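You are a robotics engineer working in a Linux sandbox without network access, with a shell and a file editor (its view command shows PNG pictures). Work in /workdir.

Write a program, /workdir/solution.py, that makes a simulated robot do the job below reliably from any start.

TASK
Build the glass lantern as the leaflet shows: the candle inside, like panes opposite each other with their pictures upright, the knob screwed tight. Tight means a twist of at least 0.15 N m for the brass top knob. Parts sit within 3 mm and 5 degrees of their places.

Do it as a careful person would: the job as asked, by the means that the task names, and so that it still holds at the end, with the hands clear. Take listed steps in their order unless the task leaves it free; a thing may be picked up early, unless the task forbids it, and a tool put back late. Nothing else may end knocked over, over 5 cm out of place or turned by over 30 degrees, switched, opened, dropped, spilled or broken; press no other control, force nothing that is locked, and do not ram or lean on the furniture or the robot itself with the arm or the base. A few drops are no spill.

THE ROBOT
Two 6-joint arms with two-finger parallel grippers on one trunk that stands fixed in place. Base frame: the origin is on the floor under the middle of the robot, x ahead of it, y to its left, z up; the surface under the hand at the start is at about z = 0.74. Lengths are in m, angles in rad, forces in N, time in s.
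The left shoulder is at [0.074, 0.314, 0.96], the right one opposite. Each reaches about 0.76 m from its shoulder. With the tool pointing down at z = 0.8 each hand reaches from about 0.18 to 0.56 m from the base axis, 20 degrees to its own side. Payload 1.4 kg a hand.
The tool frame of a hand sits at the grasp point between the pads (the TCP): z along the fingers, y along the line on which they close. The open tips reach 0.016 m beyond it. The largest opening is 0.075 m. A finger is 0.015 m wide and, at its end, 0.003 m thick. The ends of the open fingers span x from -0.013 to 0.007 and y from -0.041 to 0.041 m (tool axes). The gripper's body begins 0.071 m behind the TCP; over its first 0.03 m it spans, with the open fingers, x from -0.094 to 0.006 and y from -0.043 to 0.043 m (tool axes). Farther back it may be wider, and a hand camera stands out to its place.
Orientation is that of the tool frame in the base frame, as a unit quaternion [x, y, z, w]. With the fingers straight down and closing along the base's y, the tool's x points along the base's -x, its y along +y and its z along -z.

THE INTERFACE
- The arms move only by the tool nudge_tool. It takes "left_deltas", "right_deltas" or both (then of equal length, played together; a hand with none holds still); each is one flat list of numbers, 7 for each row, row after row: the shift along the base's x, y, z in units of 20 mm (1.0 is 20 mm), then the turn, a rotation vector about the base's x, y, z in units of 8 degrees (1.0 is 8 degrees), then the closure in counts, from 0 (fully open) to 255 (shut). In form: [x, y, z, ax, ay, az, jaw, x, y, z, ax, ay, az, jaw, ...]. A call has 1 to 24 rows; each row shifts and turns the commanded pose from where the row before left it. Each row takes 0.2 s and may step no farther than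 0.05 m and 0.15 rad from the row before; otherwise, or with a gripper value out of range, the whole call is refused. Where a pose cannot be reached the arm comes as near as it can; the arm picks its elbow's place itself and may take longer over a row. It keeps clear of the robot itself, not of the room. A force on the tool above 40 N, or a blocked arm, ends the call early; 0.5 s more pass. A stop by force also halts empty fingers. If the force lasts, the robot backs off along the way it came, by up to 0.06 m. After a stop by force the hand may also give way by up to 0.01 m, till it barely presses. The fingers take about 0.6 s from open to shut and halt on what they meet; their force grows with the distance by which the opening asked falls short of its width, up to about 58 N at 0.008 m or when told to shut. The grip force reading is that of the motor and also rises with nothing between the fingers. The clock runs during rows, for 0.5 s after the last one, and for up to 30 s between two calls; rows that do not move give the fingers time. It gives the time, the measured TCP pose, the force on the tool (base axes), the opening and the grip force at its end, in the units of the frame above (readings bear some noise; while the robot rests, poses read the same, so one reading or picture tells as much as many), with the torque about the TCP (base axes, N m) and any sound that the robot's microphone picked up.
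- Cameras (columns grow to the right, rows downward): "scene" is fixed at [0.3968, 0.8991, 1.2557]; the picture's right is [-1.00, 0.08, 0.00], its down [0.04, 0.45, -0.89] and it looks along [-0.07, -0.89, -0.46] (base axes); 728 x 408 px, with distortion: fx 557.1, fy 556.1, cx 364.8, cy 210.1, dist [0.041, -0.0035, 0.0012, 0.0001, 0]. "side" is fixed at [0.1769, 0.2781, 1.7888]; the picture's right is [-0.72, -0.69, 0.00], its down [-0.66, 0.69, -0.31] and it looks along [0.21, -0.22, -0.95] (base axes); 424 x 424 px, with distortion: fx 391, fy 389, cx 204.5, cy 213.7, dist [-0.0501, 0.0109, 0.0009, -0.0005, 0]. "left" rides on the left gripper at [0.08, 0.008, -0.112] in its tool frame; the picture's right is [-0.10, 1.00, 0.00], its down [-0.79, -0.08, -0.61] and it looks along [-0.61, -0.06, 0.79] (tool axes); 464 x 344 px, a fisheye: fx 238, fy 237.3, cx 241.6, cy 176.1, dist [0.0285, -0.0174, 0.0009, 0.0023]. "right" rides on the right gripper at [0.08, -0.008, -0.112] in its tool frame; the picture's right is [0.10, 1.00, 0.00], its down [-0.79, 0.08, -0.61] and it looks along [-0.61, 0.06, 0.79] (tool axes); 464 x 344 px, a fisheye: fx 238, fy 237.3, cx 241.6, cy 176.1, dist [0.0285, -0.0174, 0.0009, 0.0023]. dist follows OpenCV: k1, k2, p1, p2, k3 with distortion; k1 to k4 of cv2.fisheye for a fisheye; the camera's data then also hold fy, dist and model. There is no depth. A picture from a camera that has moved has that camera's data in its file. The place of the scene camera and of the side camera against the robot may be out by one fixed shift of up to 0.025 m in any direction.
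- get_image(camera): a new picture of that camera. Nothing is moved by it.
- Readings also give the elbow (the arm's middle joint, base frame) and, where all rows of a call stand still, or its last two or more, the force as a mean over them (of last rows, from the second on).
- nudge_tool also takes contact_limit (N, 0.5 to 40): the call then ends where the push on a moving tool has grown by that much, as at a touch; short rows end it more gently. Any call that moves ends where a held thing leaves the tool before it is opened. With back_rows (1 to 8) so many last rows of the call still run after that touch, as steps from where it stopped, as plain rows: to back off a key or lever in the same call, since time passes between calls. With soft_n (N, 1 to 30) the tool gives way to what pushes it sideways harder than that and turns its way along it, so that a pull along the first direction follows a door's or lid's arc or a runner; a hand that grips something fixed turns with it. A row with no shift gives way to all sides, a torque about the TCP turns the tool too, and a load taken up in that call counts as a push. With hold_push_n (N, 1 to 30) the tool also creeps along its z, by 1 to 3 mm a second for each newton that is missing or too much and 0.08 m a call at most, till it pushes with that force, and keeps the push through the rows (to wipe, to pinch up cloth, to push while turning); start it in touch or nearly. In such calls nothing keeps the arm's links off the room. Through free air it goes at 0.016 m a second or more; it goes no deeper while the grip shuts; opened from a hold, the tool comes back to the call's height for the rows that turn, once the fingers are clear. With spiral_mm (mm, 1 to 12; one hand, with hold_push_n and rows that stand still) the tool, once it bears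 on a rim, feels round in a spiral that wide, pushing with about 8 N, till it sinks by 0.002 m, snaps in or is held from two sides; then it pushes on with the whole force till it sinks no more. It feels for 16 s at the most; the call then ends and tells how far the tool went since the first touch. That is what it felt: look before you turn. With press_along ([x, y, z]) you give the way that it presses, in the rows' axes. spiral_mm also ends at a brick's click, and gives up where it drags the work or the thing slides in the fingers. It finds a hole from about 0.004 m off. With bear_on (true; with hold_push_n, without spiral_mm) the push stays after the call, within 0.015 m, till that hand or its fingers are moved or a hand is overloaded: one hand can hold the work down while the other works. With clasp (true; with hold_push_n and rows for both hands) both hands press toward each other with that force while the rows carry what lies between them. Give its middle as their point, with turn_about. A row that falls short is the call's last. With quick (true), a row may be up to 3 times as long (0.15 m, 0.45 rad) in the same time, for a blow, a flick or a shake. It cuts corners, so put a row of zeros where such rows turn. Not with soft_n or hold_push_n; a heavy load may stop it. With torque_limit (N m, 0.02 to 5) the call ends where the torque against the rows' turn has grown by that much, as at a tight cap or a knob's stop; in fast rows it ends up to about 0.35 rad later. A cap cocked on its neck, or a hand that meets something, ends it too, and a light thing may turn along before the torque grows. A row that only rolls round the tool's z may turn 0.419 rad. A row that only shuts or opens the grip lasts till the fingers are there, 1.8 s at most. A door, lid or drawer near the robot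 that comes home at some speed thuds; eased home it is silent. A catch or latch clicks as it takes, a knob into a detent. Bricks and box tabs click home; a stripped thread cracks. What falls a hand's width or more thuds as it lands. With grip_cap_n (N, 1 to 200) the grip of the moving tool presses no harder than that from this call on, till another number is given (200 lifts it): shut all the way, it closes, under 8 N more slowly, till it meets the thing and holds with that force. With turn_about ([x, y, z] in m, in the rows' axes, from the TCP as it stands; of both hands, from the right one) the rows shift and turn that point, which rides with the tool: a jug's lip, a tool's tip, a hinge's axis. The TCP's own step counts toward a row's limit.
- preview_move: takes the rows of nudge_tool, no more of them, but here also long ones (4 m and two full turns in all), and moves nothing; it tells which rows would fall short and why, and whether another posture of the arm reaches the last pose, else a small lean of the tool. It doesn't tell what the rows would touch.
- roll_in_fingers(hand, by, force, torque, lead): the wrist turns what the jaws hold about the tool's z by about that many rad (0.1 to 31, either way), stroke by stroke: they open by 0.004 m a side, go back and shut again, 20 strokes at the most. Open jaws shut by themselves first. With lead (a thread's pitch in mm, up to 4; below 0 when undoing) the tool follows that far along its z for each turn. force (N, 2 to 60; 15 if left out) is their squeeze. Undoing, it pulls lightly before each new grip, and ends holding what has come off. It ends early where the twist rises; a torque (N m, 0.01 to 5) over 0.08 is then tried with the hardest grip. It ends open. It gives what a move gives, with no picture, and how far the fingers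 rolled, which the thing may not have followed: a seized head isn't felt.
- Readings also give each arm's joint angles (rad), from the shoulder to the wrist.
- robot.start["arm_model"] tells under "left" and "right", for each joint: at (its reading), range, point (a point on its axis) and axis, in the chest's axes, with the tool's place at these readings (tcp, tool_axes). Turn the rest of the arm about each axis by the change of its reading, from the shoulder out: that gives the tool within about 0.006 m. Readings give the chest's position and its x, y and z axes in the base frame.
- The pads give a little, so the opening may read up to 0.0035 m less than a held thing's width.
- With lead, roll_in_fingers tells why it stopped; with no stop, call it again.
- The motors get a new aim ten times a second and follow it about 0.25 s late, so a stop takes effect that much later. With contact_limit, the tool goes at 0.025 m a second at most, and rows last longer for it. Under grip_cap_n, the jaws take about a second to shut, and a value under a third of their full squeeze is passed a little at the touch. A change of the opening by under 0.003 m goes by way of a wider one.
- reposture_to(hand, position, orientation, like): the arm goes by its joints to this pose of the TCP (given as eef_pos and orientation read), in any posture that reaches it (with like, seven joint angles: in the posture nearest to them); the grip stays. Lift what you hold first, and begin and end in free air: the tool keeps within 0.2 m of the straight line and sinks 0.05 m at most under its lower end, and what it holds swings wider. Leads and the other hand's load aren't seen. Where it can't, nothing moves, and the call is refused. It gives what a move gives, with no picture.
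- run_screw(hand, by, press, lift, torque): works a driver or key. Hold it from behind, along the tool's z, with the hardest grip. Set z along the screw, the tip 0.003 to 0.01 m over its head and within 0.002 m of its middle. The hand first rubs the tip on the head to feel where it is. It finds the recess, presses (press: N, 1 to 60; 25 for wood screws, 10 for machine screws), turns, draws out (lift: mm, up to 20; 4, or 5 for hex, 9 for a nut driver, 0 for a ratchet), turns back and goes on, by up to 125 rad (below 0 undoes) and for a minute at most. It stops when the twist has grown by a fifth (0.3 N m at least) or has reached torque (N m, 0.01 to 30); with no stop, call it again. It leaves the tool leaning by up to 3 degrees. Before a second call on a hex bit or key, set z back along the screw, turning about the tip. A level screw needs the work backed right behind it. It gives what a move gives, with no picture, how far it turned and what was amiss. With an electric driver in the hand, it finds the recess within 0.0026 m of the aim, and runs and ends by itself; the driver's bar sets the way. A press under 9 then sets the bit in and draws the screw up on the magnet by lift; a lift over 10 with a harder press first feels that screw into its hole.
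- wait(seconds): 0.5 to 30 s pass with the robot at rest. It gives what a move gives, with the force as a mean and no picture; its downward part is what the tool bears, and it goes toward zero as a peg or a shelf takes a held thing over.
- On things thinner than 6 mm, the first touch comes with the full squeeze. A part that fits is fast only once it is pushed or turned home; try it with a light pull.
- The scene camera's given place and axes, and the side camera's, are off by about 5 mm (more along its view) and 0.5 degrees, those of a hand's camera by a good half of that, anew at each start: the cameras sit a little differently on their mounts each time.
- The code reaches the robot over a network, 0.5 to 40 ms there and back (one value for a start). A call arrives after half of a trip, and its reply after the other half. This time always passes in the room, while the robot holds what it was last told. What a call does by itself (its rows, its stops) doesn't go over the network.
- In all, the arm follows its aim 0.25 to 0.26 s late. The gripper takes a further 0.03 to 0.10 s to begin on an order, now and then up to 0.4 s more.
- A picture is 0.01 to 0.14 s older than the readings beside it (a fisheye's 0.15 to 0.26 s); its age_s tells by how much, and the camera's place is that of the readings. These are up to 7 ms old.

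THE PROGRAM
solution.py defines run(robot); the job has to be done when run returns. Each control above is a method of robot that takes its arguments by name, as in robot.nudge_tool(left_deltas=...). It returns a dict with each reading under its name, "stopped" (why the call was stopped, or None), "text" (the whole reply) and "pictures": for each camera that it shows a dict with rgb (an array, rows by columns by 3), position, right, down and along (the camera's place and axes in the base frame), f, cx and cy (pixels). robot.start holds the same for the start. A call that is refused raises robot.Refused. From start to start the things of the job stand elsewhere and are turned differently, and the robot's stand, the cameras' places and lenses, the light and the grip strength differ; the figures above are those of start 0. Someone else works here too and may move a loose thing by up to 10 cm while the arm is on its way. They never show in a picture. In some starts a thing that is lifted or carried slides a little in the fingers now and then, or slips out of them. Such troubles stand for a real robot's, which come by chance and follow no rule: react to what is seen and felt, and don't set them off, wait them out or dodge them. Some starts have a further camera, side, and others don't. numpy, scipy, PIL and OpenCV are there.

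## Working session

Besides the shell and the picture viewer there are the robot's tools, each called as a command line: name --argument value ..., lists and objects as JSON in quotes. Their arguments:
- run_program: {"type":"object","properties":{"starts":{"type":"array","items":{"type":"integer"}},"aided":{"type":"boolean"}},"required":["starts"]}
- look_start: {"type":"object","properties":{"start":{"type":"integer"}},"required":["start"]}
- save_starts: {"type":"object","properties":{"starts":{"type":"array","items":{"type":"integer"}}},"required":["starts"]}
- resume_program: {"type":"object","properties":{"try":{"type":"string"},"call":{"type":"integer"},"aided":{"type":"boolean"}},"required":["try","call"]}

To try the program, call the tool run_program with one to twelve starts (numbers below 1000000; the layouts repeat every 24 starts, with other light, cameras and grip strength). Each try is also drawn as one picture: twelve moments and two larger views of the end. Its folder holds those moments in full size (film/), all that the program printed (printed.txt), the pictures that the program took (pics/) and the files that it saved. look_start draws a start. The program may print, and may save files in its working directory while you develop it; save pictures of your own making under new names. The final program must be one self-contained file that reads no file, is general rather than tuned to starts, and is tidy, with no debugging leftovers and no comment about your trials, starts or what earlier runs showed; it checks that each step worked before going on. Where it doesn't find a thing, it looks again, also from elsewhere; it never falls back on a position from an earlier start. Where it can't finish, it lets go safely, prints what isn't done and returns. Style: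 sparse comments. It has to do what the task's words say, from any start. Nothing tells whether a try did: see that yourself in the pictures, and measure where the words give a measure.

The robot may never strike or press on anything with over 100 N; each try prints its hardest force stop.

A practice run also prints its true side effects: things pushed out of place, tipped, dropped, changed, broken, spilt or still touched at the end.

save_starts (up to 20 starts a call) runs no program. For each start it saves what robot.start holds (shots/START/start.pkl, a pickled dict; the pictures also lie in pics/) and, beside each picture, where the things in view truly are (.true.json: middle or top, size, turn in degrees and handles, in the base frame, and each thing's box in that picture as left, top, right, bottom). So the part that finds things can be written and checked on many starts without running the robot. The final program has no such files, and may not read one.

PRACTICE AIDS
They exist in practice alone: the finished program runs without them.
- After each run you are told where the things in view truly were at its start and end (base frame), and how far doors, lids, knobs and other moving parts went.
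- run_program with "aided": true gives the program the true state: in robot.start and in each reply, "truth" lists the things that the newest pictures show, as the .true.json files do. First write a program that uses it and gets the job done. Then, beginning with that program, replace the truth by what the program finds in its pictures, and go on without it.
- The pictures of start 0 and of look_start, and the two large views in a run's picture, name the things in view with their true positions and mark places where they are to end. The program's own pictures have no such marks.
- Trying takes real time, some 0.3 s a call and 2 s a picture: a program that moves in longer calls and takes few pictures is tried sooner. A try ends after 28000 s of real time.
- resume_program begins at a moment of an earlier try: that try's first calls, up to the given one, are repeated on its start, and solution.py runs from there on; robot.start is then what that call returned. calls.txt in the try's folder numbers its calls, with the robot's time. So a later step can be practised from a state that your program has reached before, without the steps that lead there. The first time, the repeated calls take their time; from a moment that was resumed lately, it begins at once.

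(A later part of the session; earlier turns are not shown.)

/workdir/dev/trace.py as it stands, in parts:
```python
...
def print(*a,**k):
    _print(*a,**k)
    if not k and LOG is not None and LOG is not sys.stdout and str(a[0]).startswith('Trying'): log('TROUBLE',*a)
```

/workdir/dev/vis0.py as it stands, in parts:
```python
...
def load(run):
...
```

View /workdir/runs/047_start149/film.png

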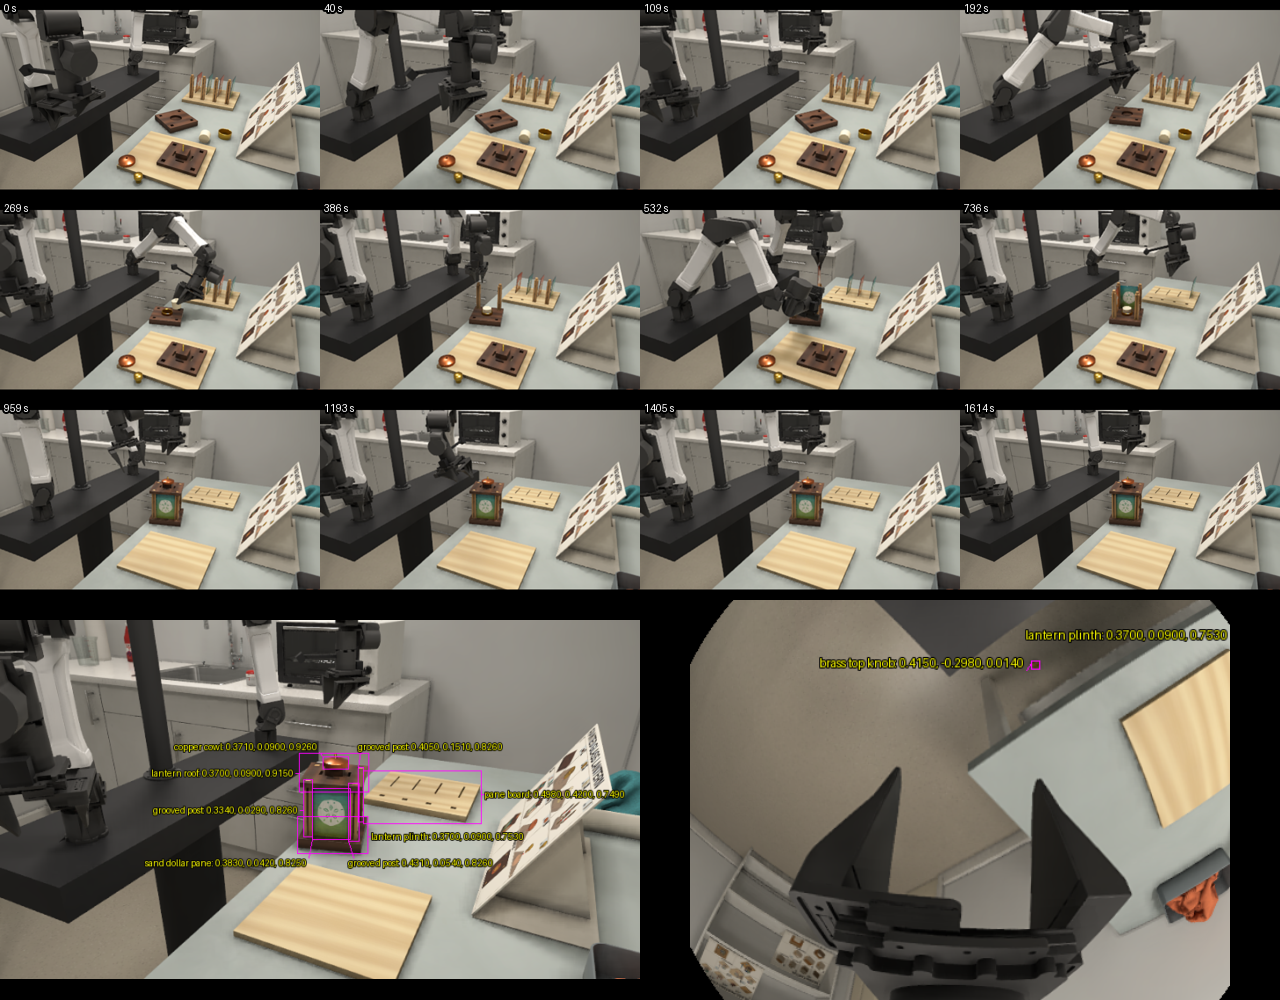

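View /workdir/runs/047_start153/film.png

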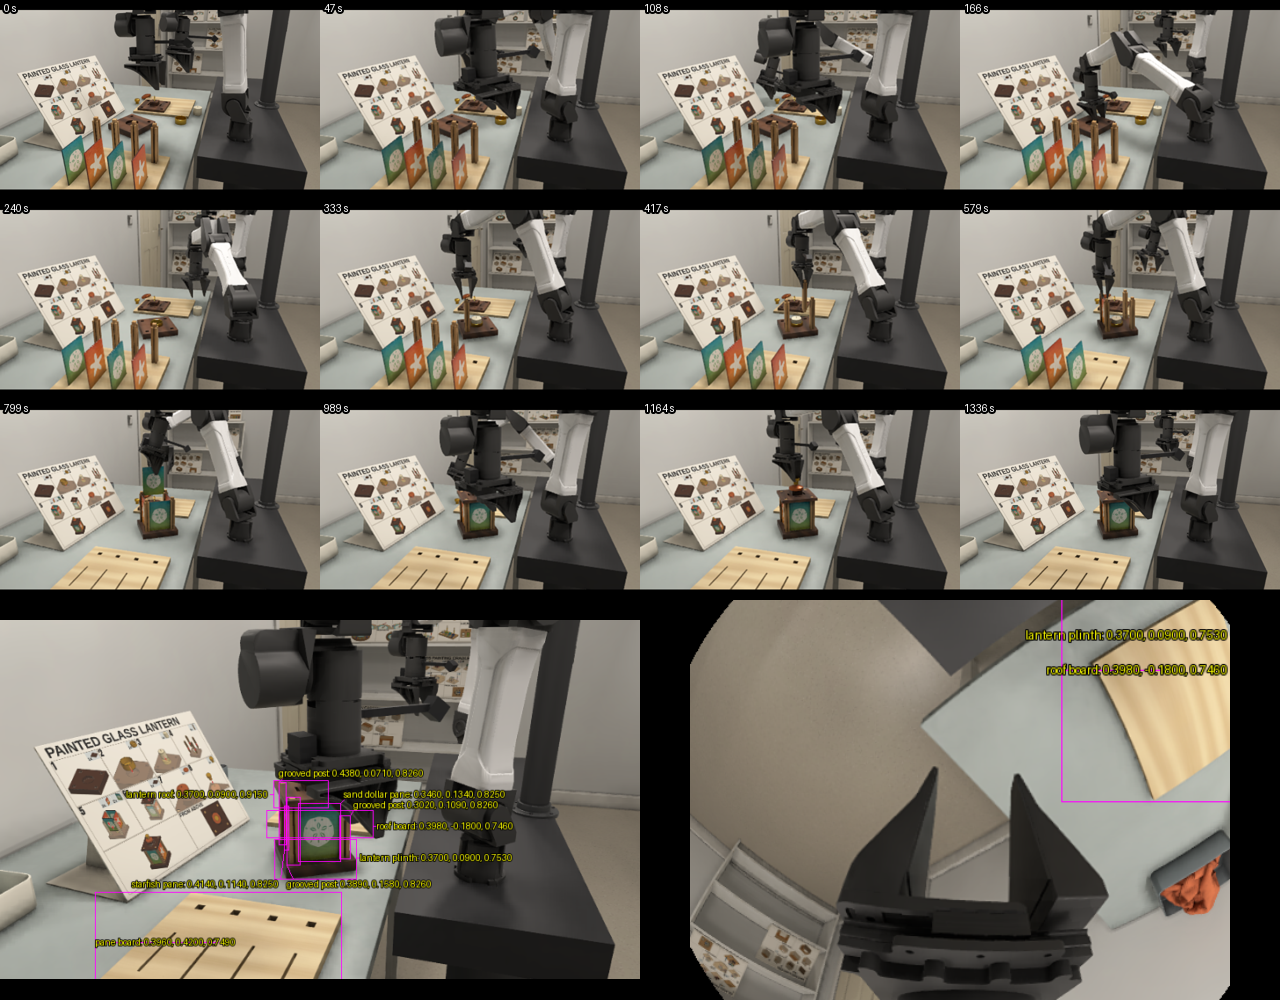

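```bash
cd /workdir; cp solution.py dev/solution_047.py; ls runs/047_start149 | head; ls runs/047_start149/pics | tail -150 | tr '\n' ' ' | cut -c1-2500; echo; tail -n 5 runs/047_start149/calls.txt | cut -c1-300; grep -n -i "left the tool\|stopped\|thud" runs/047_start149/calls.txt | cut -c1-300 | tail
```

```text
calls.txt
film
film.png
pics
printed.txt
solution.py
769_right.json 769_right.png 771_right.json 771_right.png 773_right.json 773_right.png 775_right.json 775_right.png 778_left.json 778_left.png 781_left.json 781_left.png 784_left.json 784_left.png 786_left.json 786_left.png 789_left.json 789_left.png 791_left.json 791_left.png 795_right.json 795_right.png 797_right.json 797_right.png 800_right.json 800_right.png 803_right.json 803_right.png 805_right.json 805_right.png 807_right.json 807_right.png 809_right.json 809_right.png 811_right.json 811_right.png 813_right.json 813_right.png 816_right.json 816_right.png 820_left.json 820_left.png 822_left.json 822_left.png 824_left.json 824_left.png 826_left.json 826_left.png 829_left.json 829_left.png 832_left.json 832_left.png 834_left.json 834_left.png 838_right.json 838_right.png 840_right.json 840_right.png 842_right.json 842_right.png 844_right.json 844_right.png 846_right.json 846_right.png 848_right.json 848_right.png 850_right.json 850_right.png 852_right.json 852_right.png 856_left.json 856_left.png 858_left.json 858_left.png 860_left.json 860_left.png 862_left.json 862_left.png 864_left.json 864_left.png 866_left.json 866_left.png 868_left.json 868_left.png 870_left.json 870_left.png 875_right.json 875_right.png 877_right.json 877_right.png 880_right.json 880_right.png 882_right.json 882_right.png 884_right.json 884_right.png 886_right.json 886_right.png 888_right.json 888_right.png 890_right.json 890_right.png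 893_right.json 893_right.png 895_right.json 895_right.png 897_right.json 897_right.png 900_left.json 900_left.png 902_left.json 902_left.png 904_left.json 904_left.png 906_left.json 906_left.png 908_left.json 908_left.png 910_left.json 910_left.png 912_left.json 912_left.png 916_right.json 916_right.png 918_right.json 918_right.png 920_right.json 920_right.png 922_right.json 922_right.png 924_right.json 924_right.png 926_right.json 926_right.png 929_right.json 929_right.png 932_left.json 932_left.png 934_left.json 934_left.png 937_left.json 937_left.png 939_left.json 939_left.png 941_left.json 941_left.png 943_left.json 943_left.png 945_left.json 945_left.png 

886 1596.6 s nudge_tool
887 1596.6 s get_image
888 1611.9 s nudge_tool
889 1612.6 s nudge_tool
890 1613.7 s nudge_tool
```

```bash
cd /workdir/runs/047_start149; awk '$2>880 && $2<1000' calls.txt | awk '{printf "%s:%s:%s ", $1,$2,substr($4,1,3)}'; echo; ls pics/*.png | wc -l; cat pics/769_right.json | head -c 900; ls film
```

```text
550:881.9:nud 551:881.9:get 552:883.5:nud 553:883.5:get 554:884.4:nud 555:885.6:nud 556:886.9:nud 557:887.8:nud 558:888.7:nud 559:890.4:nud 560:891.5:nud 561:893.2:nud 562:893.2:get 563:898.9:nud 564:902.6:nud 565:903.9:nud 566:903.9:get 567:905.8:nud 568:906.7:nud 569:907.6:nud 570:908.7:nud 571:908.7:get 572:909.7:nud 573:909.8:get 574:911.8:nud 575:911.8:get 576:913.9:nud 577:913.9:get 578:915.8:nud 579:915.8:get 580:917.8:nud 581:919.7:nud 582:919.7:get 583:925.8:nud 584:927.1:nud 585:927.1:get 586:928.5:nud 587:928.5:get 588:929.7:nud 589:931.0:nud 590:932.0:nud 591:933.7:nud 592:934.8:nud 593:936.5:nud 594:936.5:get 595:942.6:nud 596:944.0:nud 597:945.9:nud 598:950.0:nud 599:950.0:get 600:953.3:nud 601:953.4:get 602:958.8:nud 603:959.7:nud 604:959.8:get 605:967.0:nud 606:970.5:nud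 607:970.5:get 608:972.6:nud 609:972.6:get 610:975.6:nud 611:975.6:get 612:978.3:nud 613:978.3:get 614:980.5:nud 615:981.8:nud 616:981.8:get 617:985.0:nud 618:985.0:get 619:999.3:nud 
342
{"position": [0.3743, -0.3477, 1.0729], "right": [-0.8214, 0.5704, -0.0031], "down": [0.4531, 0.6557, 0.6039], "along": [0.3464, 0.4947, -0.7971], "f": 238.0, "cx": 241.6, "cy": 176.1, "fy": 237.3, "dist": [0.0285, -0.0174, 0.0009, 0.0023], "model": "fisheye", "age_s": 0.241}00_0s.png
01_40s.png
02_109s.png
03_192s.png
04_269s.png
05_386s.png
06_532s.png
07_736s.png
08_959s.png
09_1193s.png
10_1405s.png
11_1614s.png
```

```bash
cd /workdir; cat > dev/sheet.py <<'E'
import sys,glob,json,cv2,numpy as np,os
d,out,a,b=sys.argv[1],sys.argv[2],int(sys.argv[3]),int(sys.argv[4]);cols=int(sys.argv[5]) if len(sys.argv)>5 else 4
fs=[f for f in sorted(glob.glob(d+'/pics/*.png'),key=lambda f:int(os.path.basename(f).split('_')[0])) if a<=int(os.path.basename(f).split('_')[0])<=b]
ims=[]
for f in fs:
    im=cv2.resize(cv2.imread(f),(464,344));j=json.load(open(f[:-3]+'json'));cv2.putText(im,os.path.basename(f)[:-4]+' '+str(np.round(j['position'],2)),(40,20),0,.5,(0,255,255),1);ims.append(im)
ims+=[ims[0]*0]*(-len(ims)%cols)
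cv2.imwrite('v/'+out+'.png',np.vstack([np.hstack(ims[i:i+cols]) for i in range(0,len(ims),cols)]));print(len(fs))
E
ls runs/047_start149/pics/*.png | xargs -n1 basename | sort -n | awk -F_ '$1>580 && $1<680' | tr '\n' ' '; grep -c get_image runs/047_start149/calls.txt; grep get_image runs/047_start149/calls.txt | awk '$1<=594' | wc -l;  ls runs/047_start149/pics/*.png | xargs -n1 basename | sort -n | head -5
```

```text
582_right.png 583_left.png 586_right.png 587_left.png 589_right.png 590_left.png 593_right.png 594_left.png 598_right.png 600_right.png 609_right.png 613_right.png 618_right.png 621_right.png 623_right.png 625_right.png 627_right.png 630_right.png 633_right.png 635_right.png 642_right.png 647_right.png 649_right.png 653_right.png 656_right.png 658_right.png 660_right.png 662_right.png 665_right.png 667_right.png 670_left.png 672_left.png 674_left.png 676_left.png 679_left.png 338
213
000_left.png
000_right.png
000_scene.png
000_side.png
004_left.png
```

```bash
cd /workdir; ls runs/047_start149/pics/*.png | xargs -n1 basename | sort -n | tail -n +5 | sed -n '210,221p' | tr '\n' ' '; python dev/sheet.py runs/047_start149 s149 630 660 3
```

```text
630_right.png 633_right.png 635_right.png 642_right.png 647_right.png 649_right.png 653_right.png 656_right.png 658_right.png 660_right.png 662_right.png 665_right.png 10
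```

View /workdir/v/s149.png

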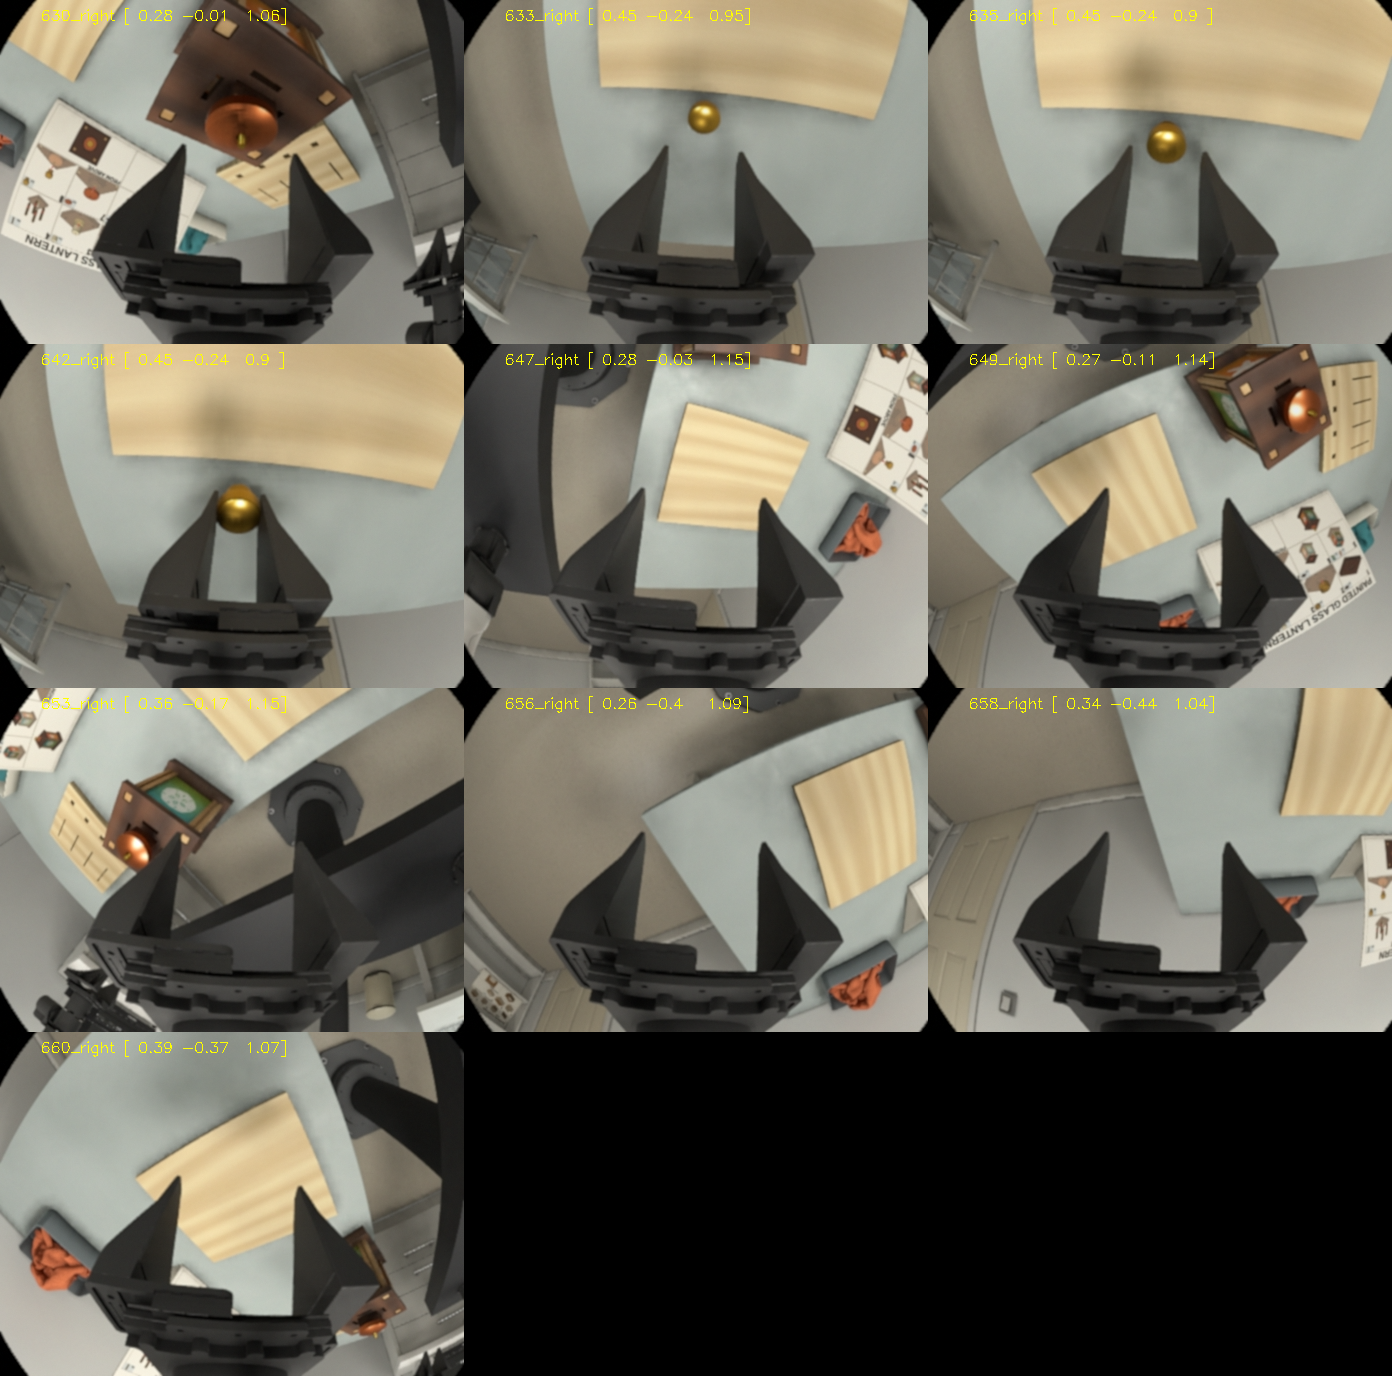

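```bash
cd /workdir; cat > dev/pl.py <<'E'
import sys,glob,json,os,numpy as np
d,a,b=sys.argv[1],float(sys.argv[2]),float(sys.argv[3])
fs=sorted(glob.glob(d+'/pics/*.png'),key=lambda f:int(os.path.basename(f).split('_')[0]));fs=[f for f in fs if not os.path.basename(f).startswith('000')]
k=0;o=[];last=0
for l in open(d+'/calls.txt'):
    w=l.split()
    if not w[0].isdigit(): continue
    t=float(w[1]);s=None
    if w[3]=='get_image': s='[%s]'%os.path.basename(fs[k])[:-4];k+=1
    if a<=t<=b: o.append(s or '%s:%s+%.0f'%(w[0],w[3][0],t-last))
    last=t
print(' '.join(o))
E
python dev/pl.py runs/047_start153 930 1200; echo; python dev/pl.py runs/047_start148 900 1250
```

```text
568:n+6 569:n+2 [619_right] 571:n+6 572:n+1 [622_right] 574:n+4 575:n+1 [625_right] 577:n+2 [627_right] 579:n+1 580:n+1 581:n+1 582:n+2 583:n+2 584:n+1 585:n+2 [635_right] 587:n+6 588:n+3 [638_right] 590:n+1 591:n+1 592:n+1 593:n+1 [643_right] 595:n+1 [645_right] 597:n+2 [647_right] 599:n+2 [649_right] 601:n+2 [651_right] 603:n+2 604:n+2 [654_right] 606:n+5 [657_right] 608:n+1 [659_right] 610:n+1 611:n+1 612:n+2 613:n+1 614:n+2 615:n+1 616:n+2 [667_right] 618:n+20 619:n+5 620:n+4 [671_right] 622:n+1 623:n+1 624:n+2 625:n+1 626:n+2 627:n+6 628:n+1 629:n+6 630:n+2 [682_left] 632:n+2 [684_left] 634:n+1 [686_left] 636:n+1 637:n+1 638:n+2 639:n+1 640:n+2 [692_left] 642:n+6 643:n+5 [695_left] 645:n+1 [697_left] 647:n+2 [699_left] 649:n+1 650:n+1 651:n+1 [703_left] 653:n+2 654:n+8 655:n+5 656:n+1 657:n+5 658:n+2 659:n+1 660:n+1 661:n+1 [714_left] 663:n+1 664:n+2 665:n+6 666:n+5 667:n+1 668:n+1 669:n+5 670:n+2 671:n+1 [724_left] 673:n+2 674:n+6 675:n+5 676:n+1 677:n+1 678:n+5 679:n+2 [732_left] 681:n+2 682:n+5 683:n+5 684:n+1 685:n+1 686:n+5 687:n+2 [741_left] 689:n+2 690:n+6 691:n+5 692:n+1 693:n+1

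548:n+1 549:n+5 [597_right] 551:n+2 [599_right] 553:n+1 554:n+1 555:n+1 556:n+2 557:n+1 558:n+2 [606_right] 560:n+6 561:n+3 [609_right] 563:n+1 564:n+1 [612_right] [613_right] 567:n+2 [615_right] 569:n+2 [617_right] 571:n+2 [619_right] 573:n+2 574:n+2 [622_right] 576:n+6 577:n+1 578:n+1 579:n+5 580:n+4 581:n+1 [630_left] 583:n+3 [632_left] 585:n+5 586:n+1 [635_left] 588:n+6 589:n+3 590:n+1 [639_left] 592:n+5 593:n+2 594:n+1 [643_left] 596:n+2 597:n+5 598:n+1 [647_left] 600:n+3 601:n+1 [650_left] 603:n+6 604:n+1 605:n+1 [655_left] 607:n+6 608:n+1 [658_left] 610:n+5 611:n+1 612:n+4 [662_right] 614:n+1 [664_right] 616:n+1 617:n+2 618:n+2 619:n+1 620:n+3 621:w+2 622:n+1 623:n+2 624:n+4 [674_right] 626:n+3 [676_right] 628:n+3 [678_right] 630:n+6 [680_right] 632:n+3 [682_right] 634:n+3 [685_right] 636:n+1 [687_right] 638:n+1 639:n+1 640:n+2 641:n+1 642:n+2 [693_right] 644:n+6 645:n+4 [696_right] 647:n+1 648:n+1 649:n+2 650:n+1 651:n+2 652:n+4 [703_right] 654:n+2 [705_right] 656:n+6 657:n+6 658:n+2 [709_left] 660:n+1 [711_left] 662:n+1 663:n+1 664:n+2 665:n+1 666:n+2 [717_left] 668:n+6 669:n+4 [721_left] 671:n+2 [723_left] 673:n+3 [725_left] 675:n+1 676:n+1 677:n+1 678:n+1 [730_left] 680:n+2 681:n+8 682:n+5 683:n+1 684:n+5 685:n+2 686:n+1 [738_left] 688:n+2 689:n+7 690:n+5 691:n+2 692:n+1 693:n+5 694:n+2 [747_left] 696:n+2 697:n+7 698:n+5 699:n+2 700:n+1 701:n+5 702:n+2 703:n+1 704:n+1 [757_left] 706:n+2 707:n+7 708:n+5 709:n+2 710:n+1 711:n+5 712:n+2 [765_left] 714:n+2 715:n+7 716:n+5 717:n+2 718:n+1
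```

```bash
cd /workdir; python dev/pl.py runs/047_start153 780 935; echo; python dev/sheet.py runs/047_start153 s153 596 627 4
```

```text
465:n+2 466:n+6 467:n+1 [513_left] [514_right] 470:n+3 471:n+1 [517_left] [518_right] 474:n+2 [520_left] [521_right] 477:n+3 [523_left] [524_right] 480:n+2 [527_left] [528_right] 483:n+4 [530_left] [531_right] 486:n+3 [533_left] [534_right] 489:n+3 [536_left] [537_right] 492:n+2 493:n+2 [540_left] [541_right] 496:n+6 497:n+4 [544_left] 499:n+3 [546_left] 501:n+7 502:n+4 [549_right] 504:n+1 [551_right] 506:n+1 507:n+1 508:n+2 509:n+1 510:n+1 511:n+2 512:n+1 513:n+2 514:n+5 515:n+3 516:n+1 517:n+5 [565_right] [566_left] 520:n+4 521:n+1 522:n+1 523:n+1 524:n+1 525:n+1 [573_right] [574_left] 528:n+2 529:n+1 530:n+1 531:n+1 [579_right] [580_left] 534:n+2 [582_right] [583_left] 537:n+3 [585_right] [586_left] 540:n+2 [588_right] [589_left] 543:n+2 544:n+2 [593_right] [594_left] 547:n+5 548:n+5 549:n+1 [598_right] 551:n+2 [600_right] 553:n+1 554:n+1 555:n+1 556:n+2 557:n+1 558:n+2 559:w+2 560:n+1 561:n+2 562:n+5 [611_right] 564:n+4 [613_right] 566:n+5 [615_right]

9
```

View /workdir/v/s153.png

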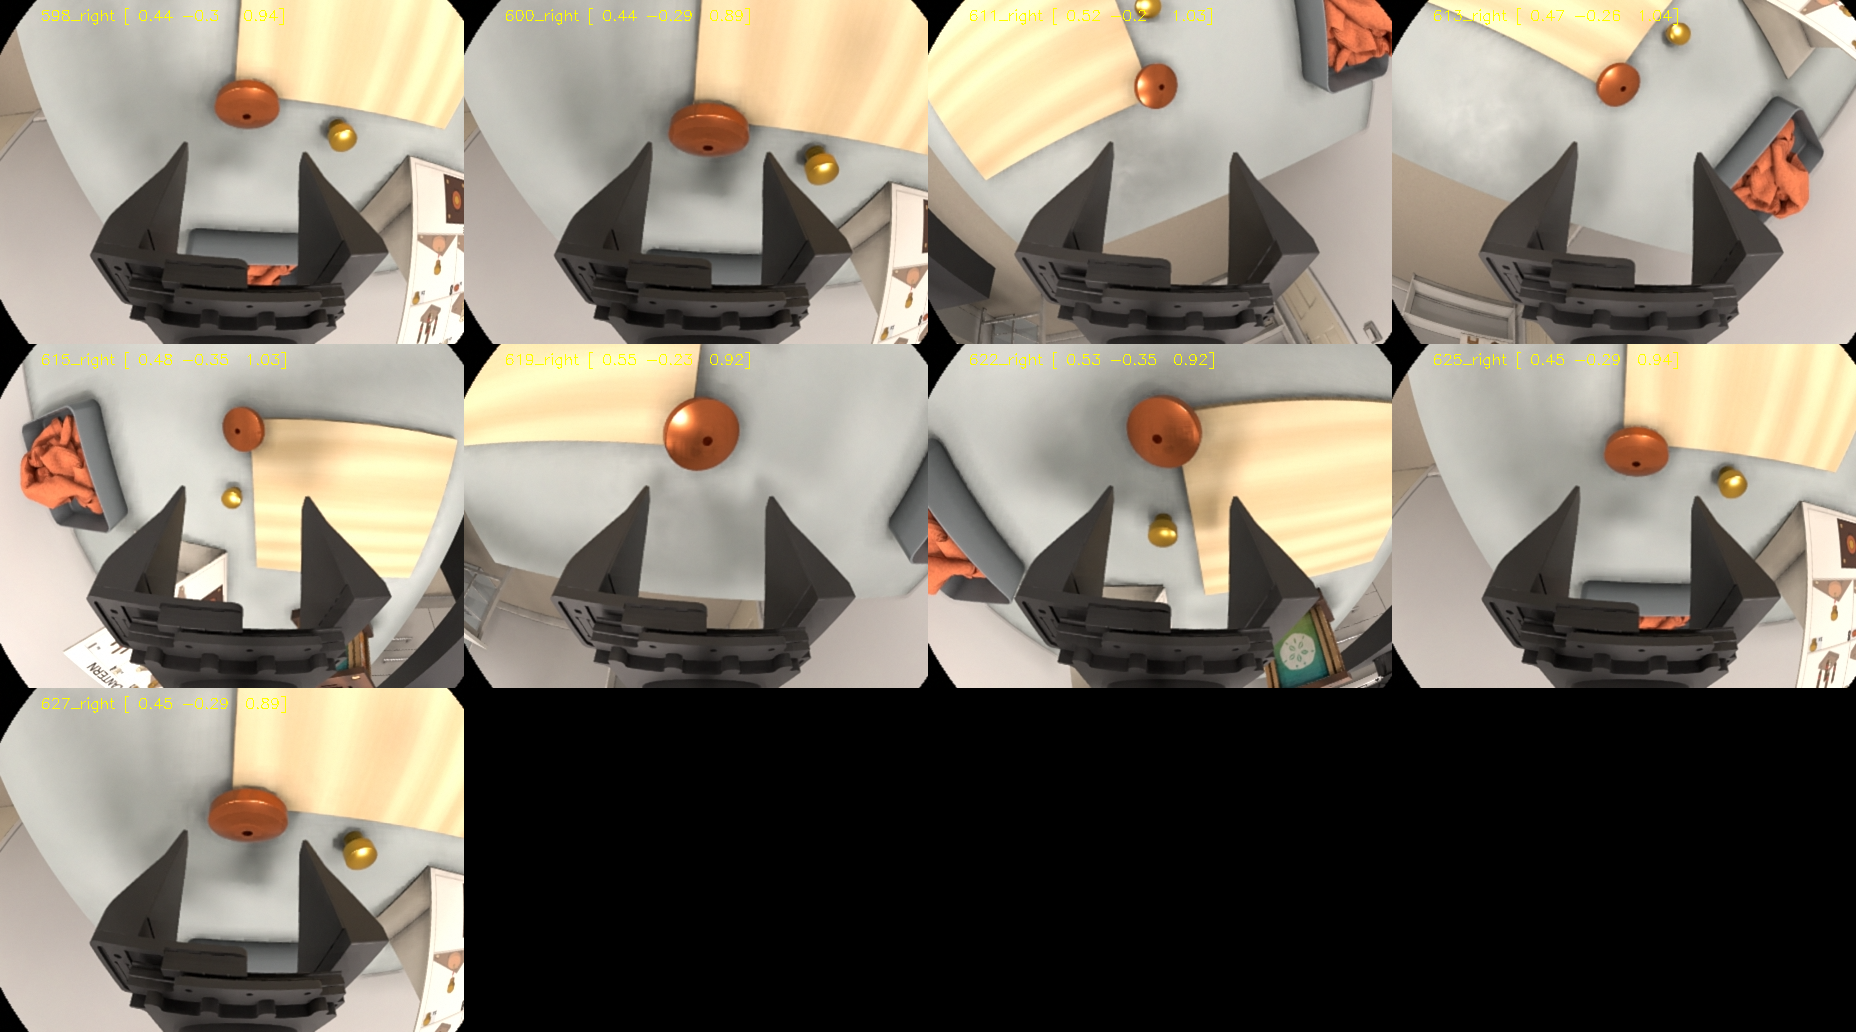

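```bash
cd /workdir; python dev/sheet.py runs/047_start153 s153 654 686 4;  python dev/sheet.py runs/047_start148 s148 606 711 6; python - <<'E'
import cv2
a=cv2.imread('/workdir/v/s148.png');cv2.imwrite('/workdir/v/s148.png',cv2.resize(a,None,fx=.68,fy=.68,interpolation=cv2.INTER_AREA))
E
```

```text
8
32
```

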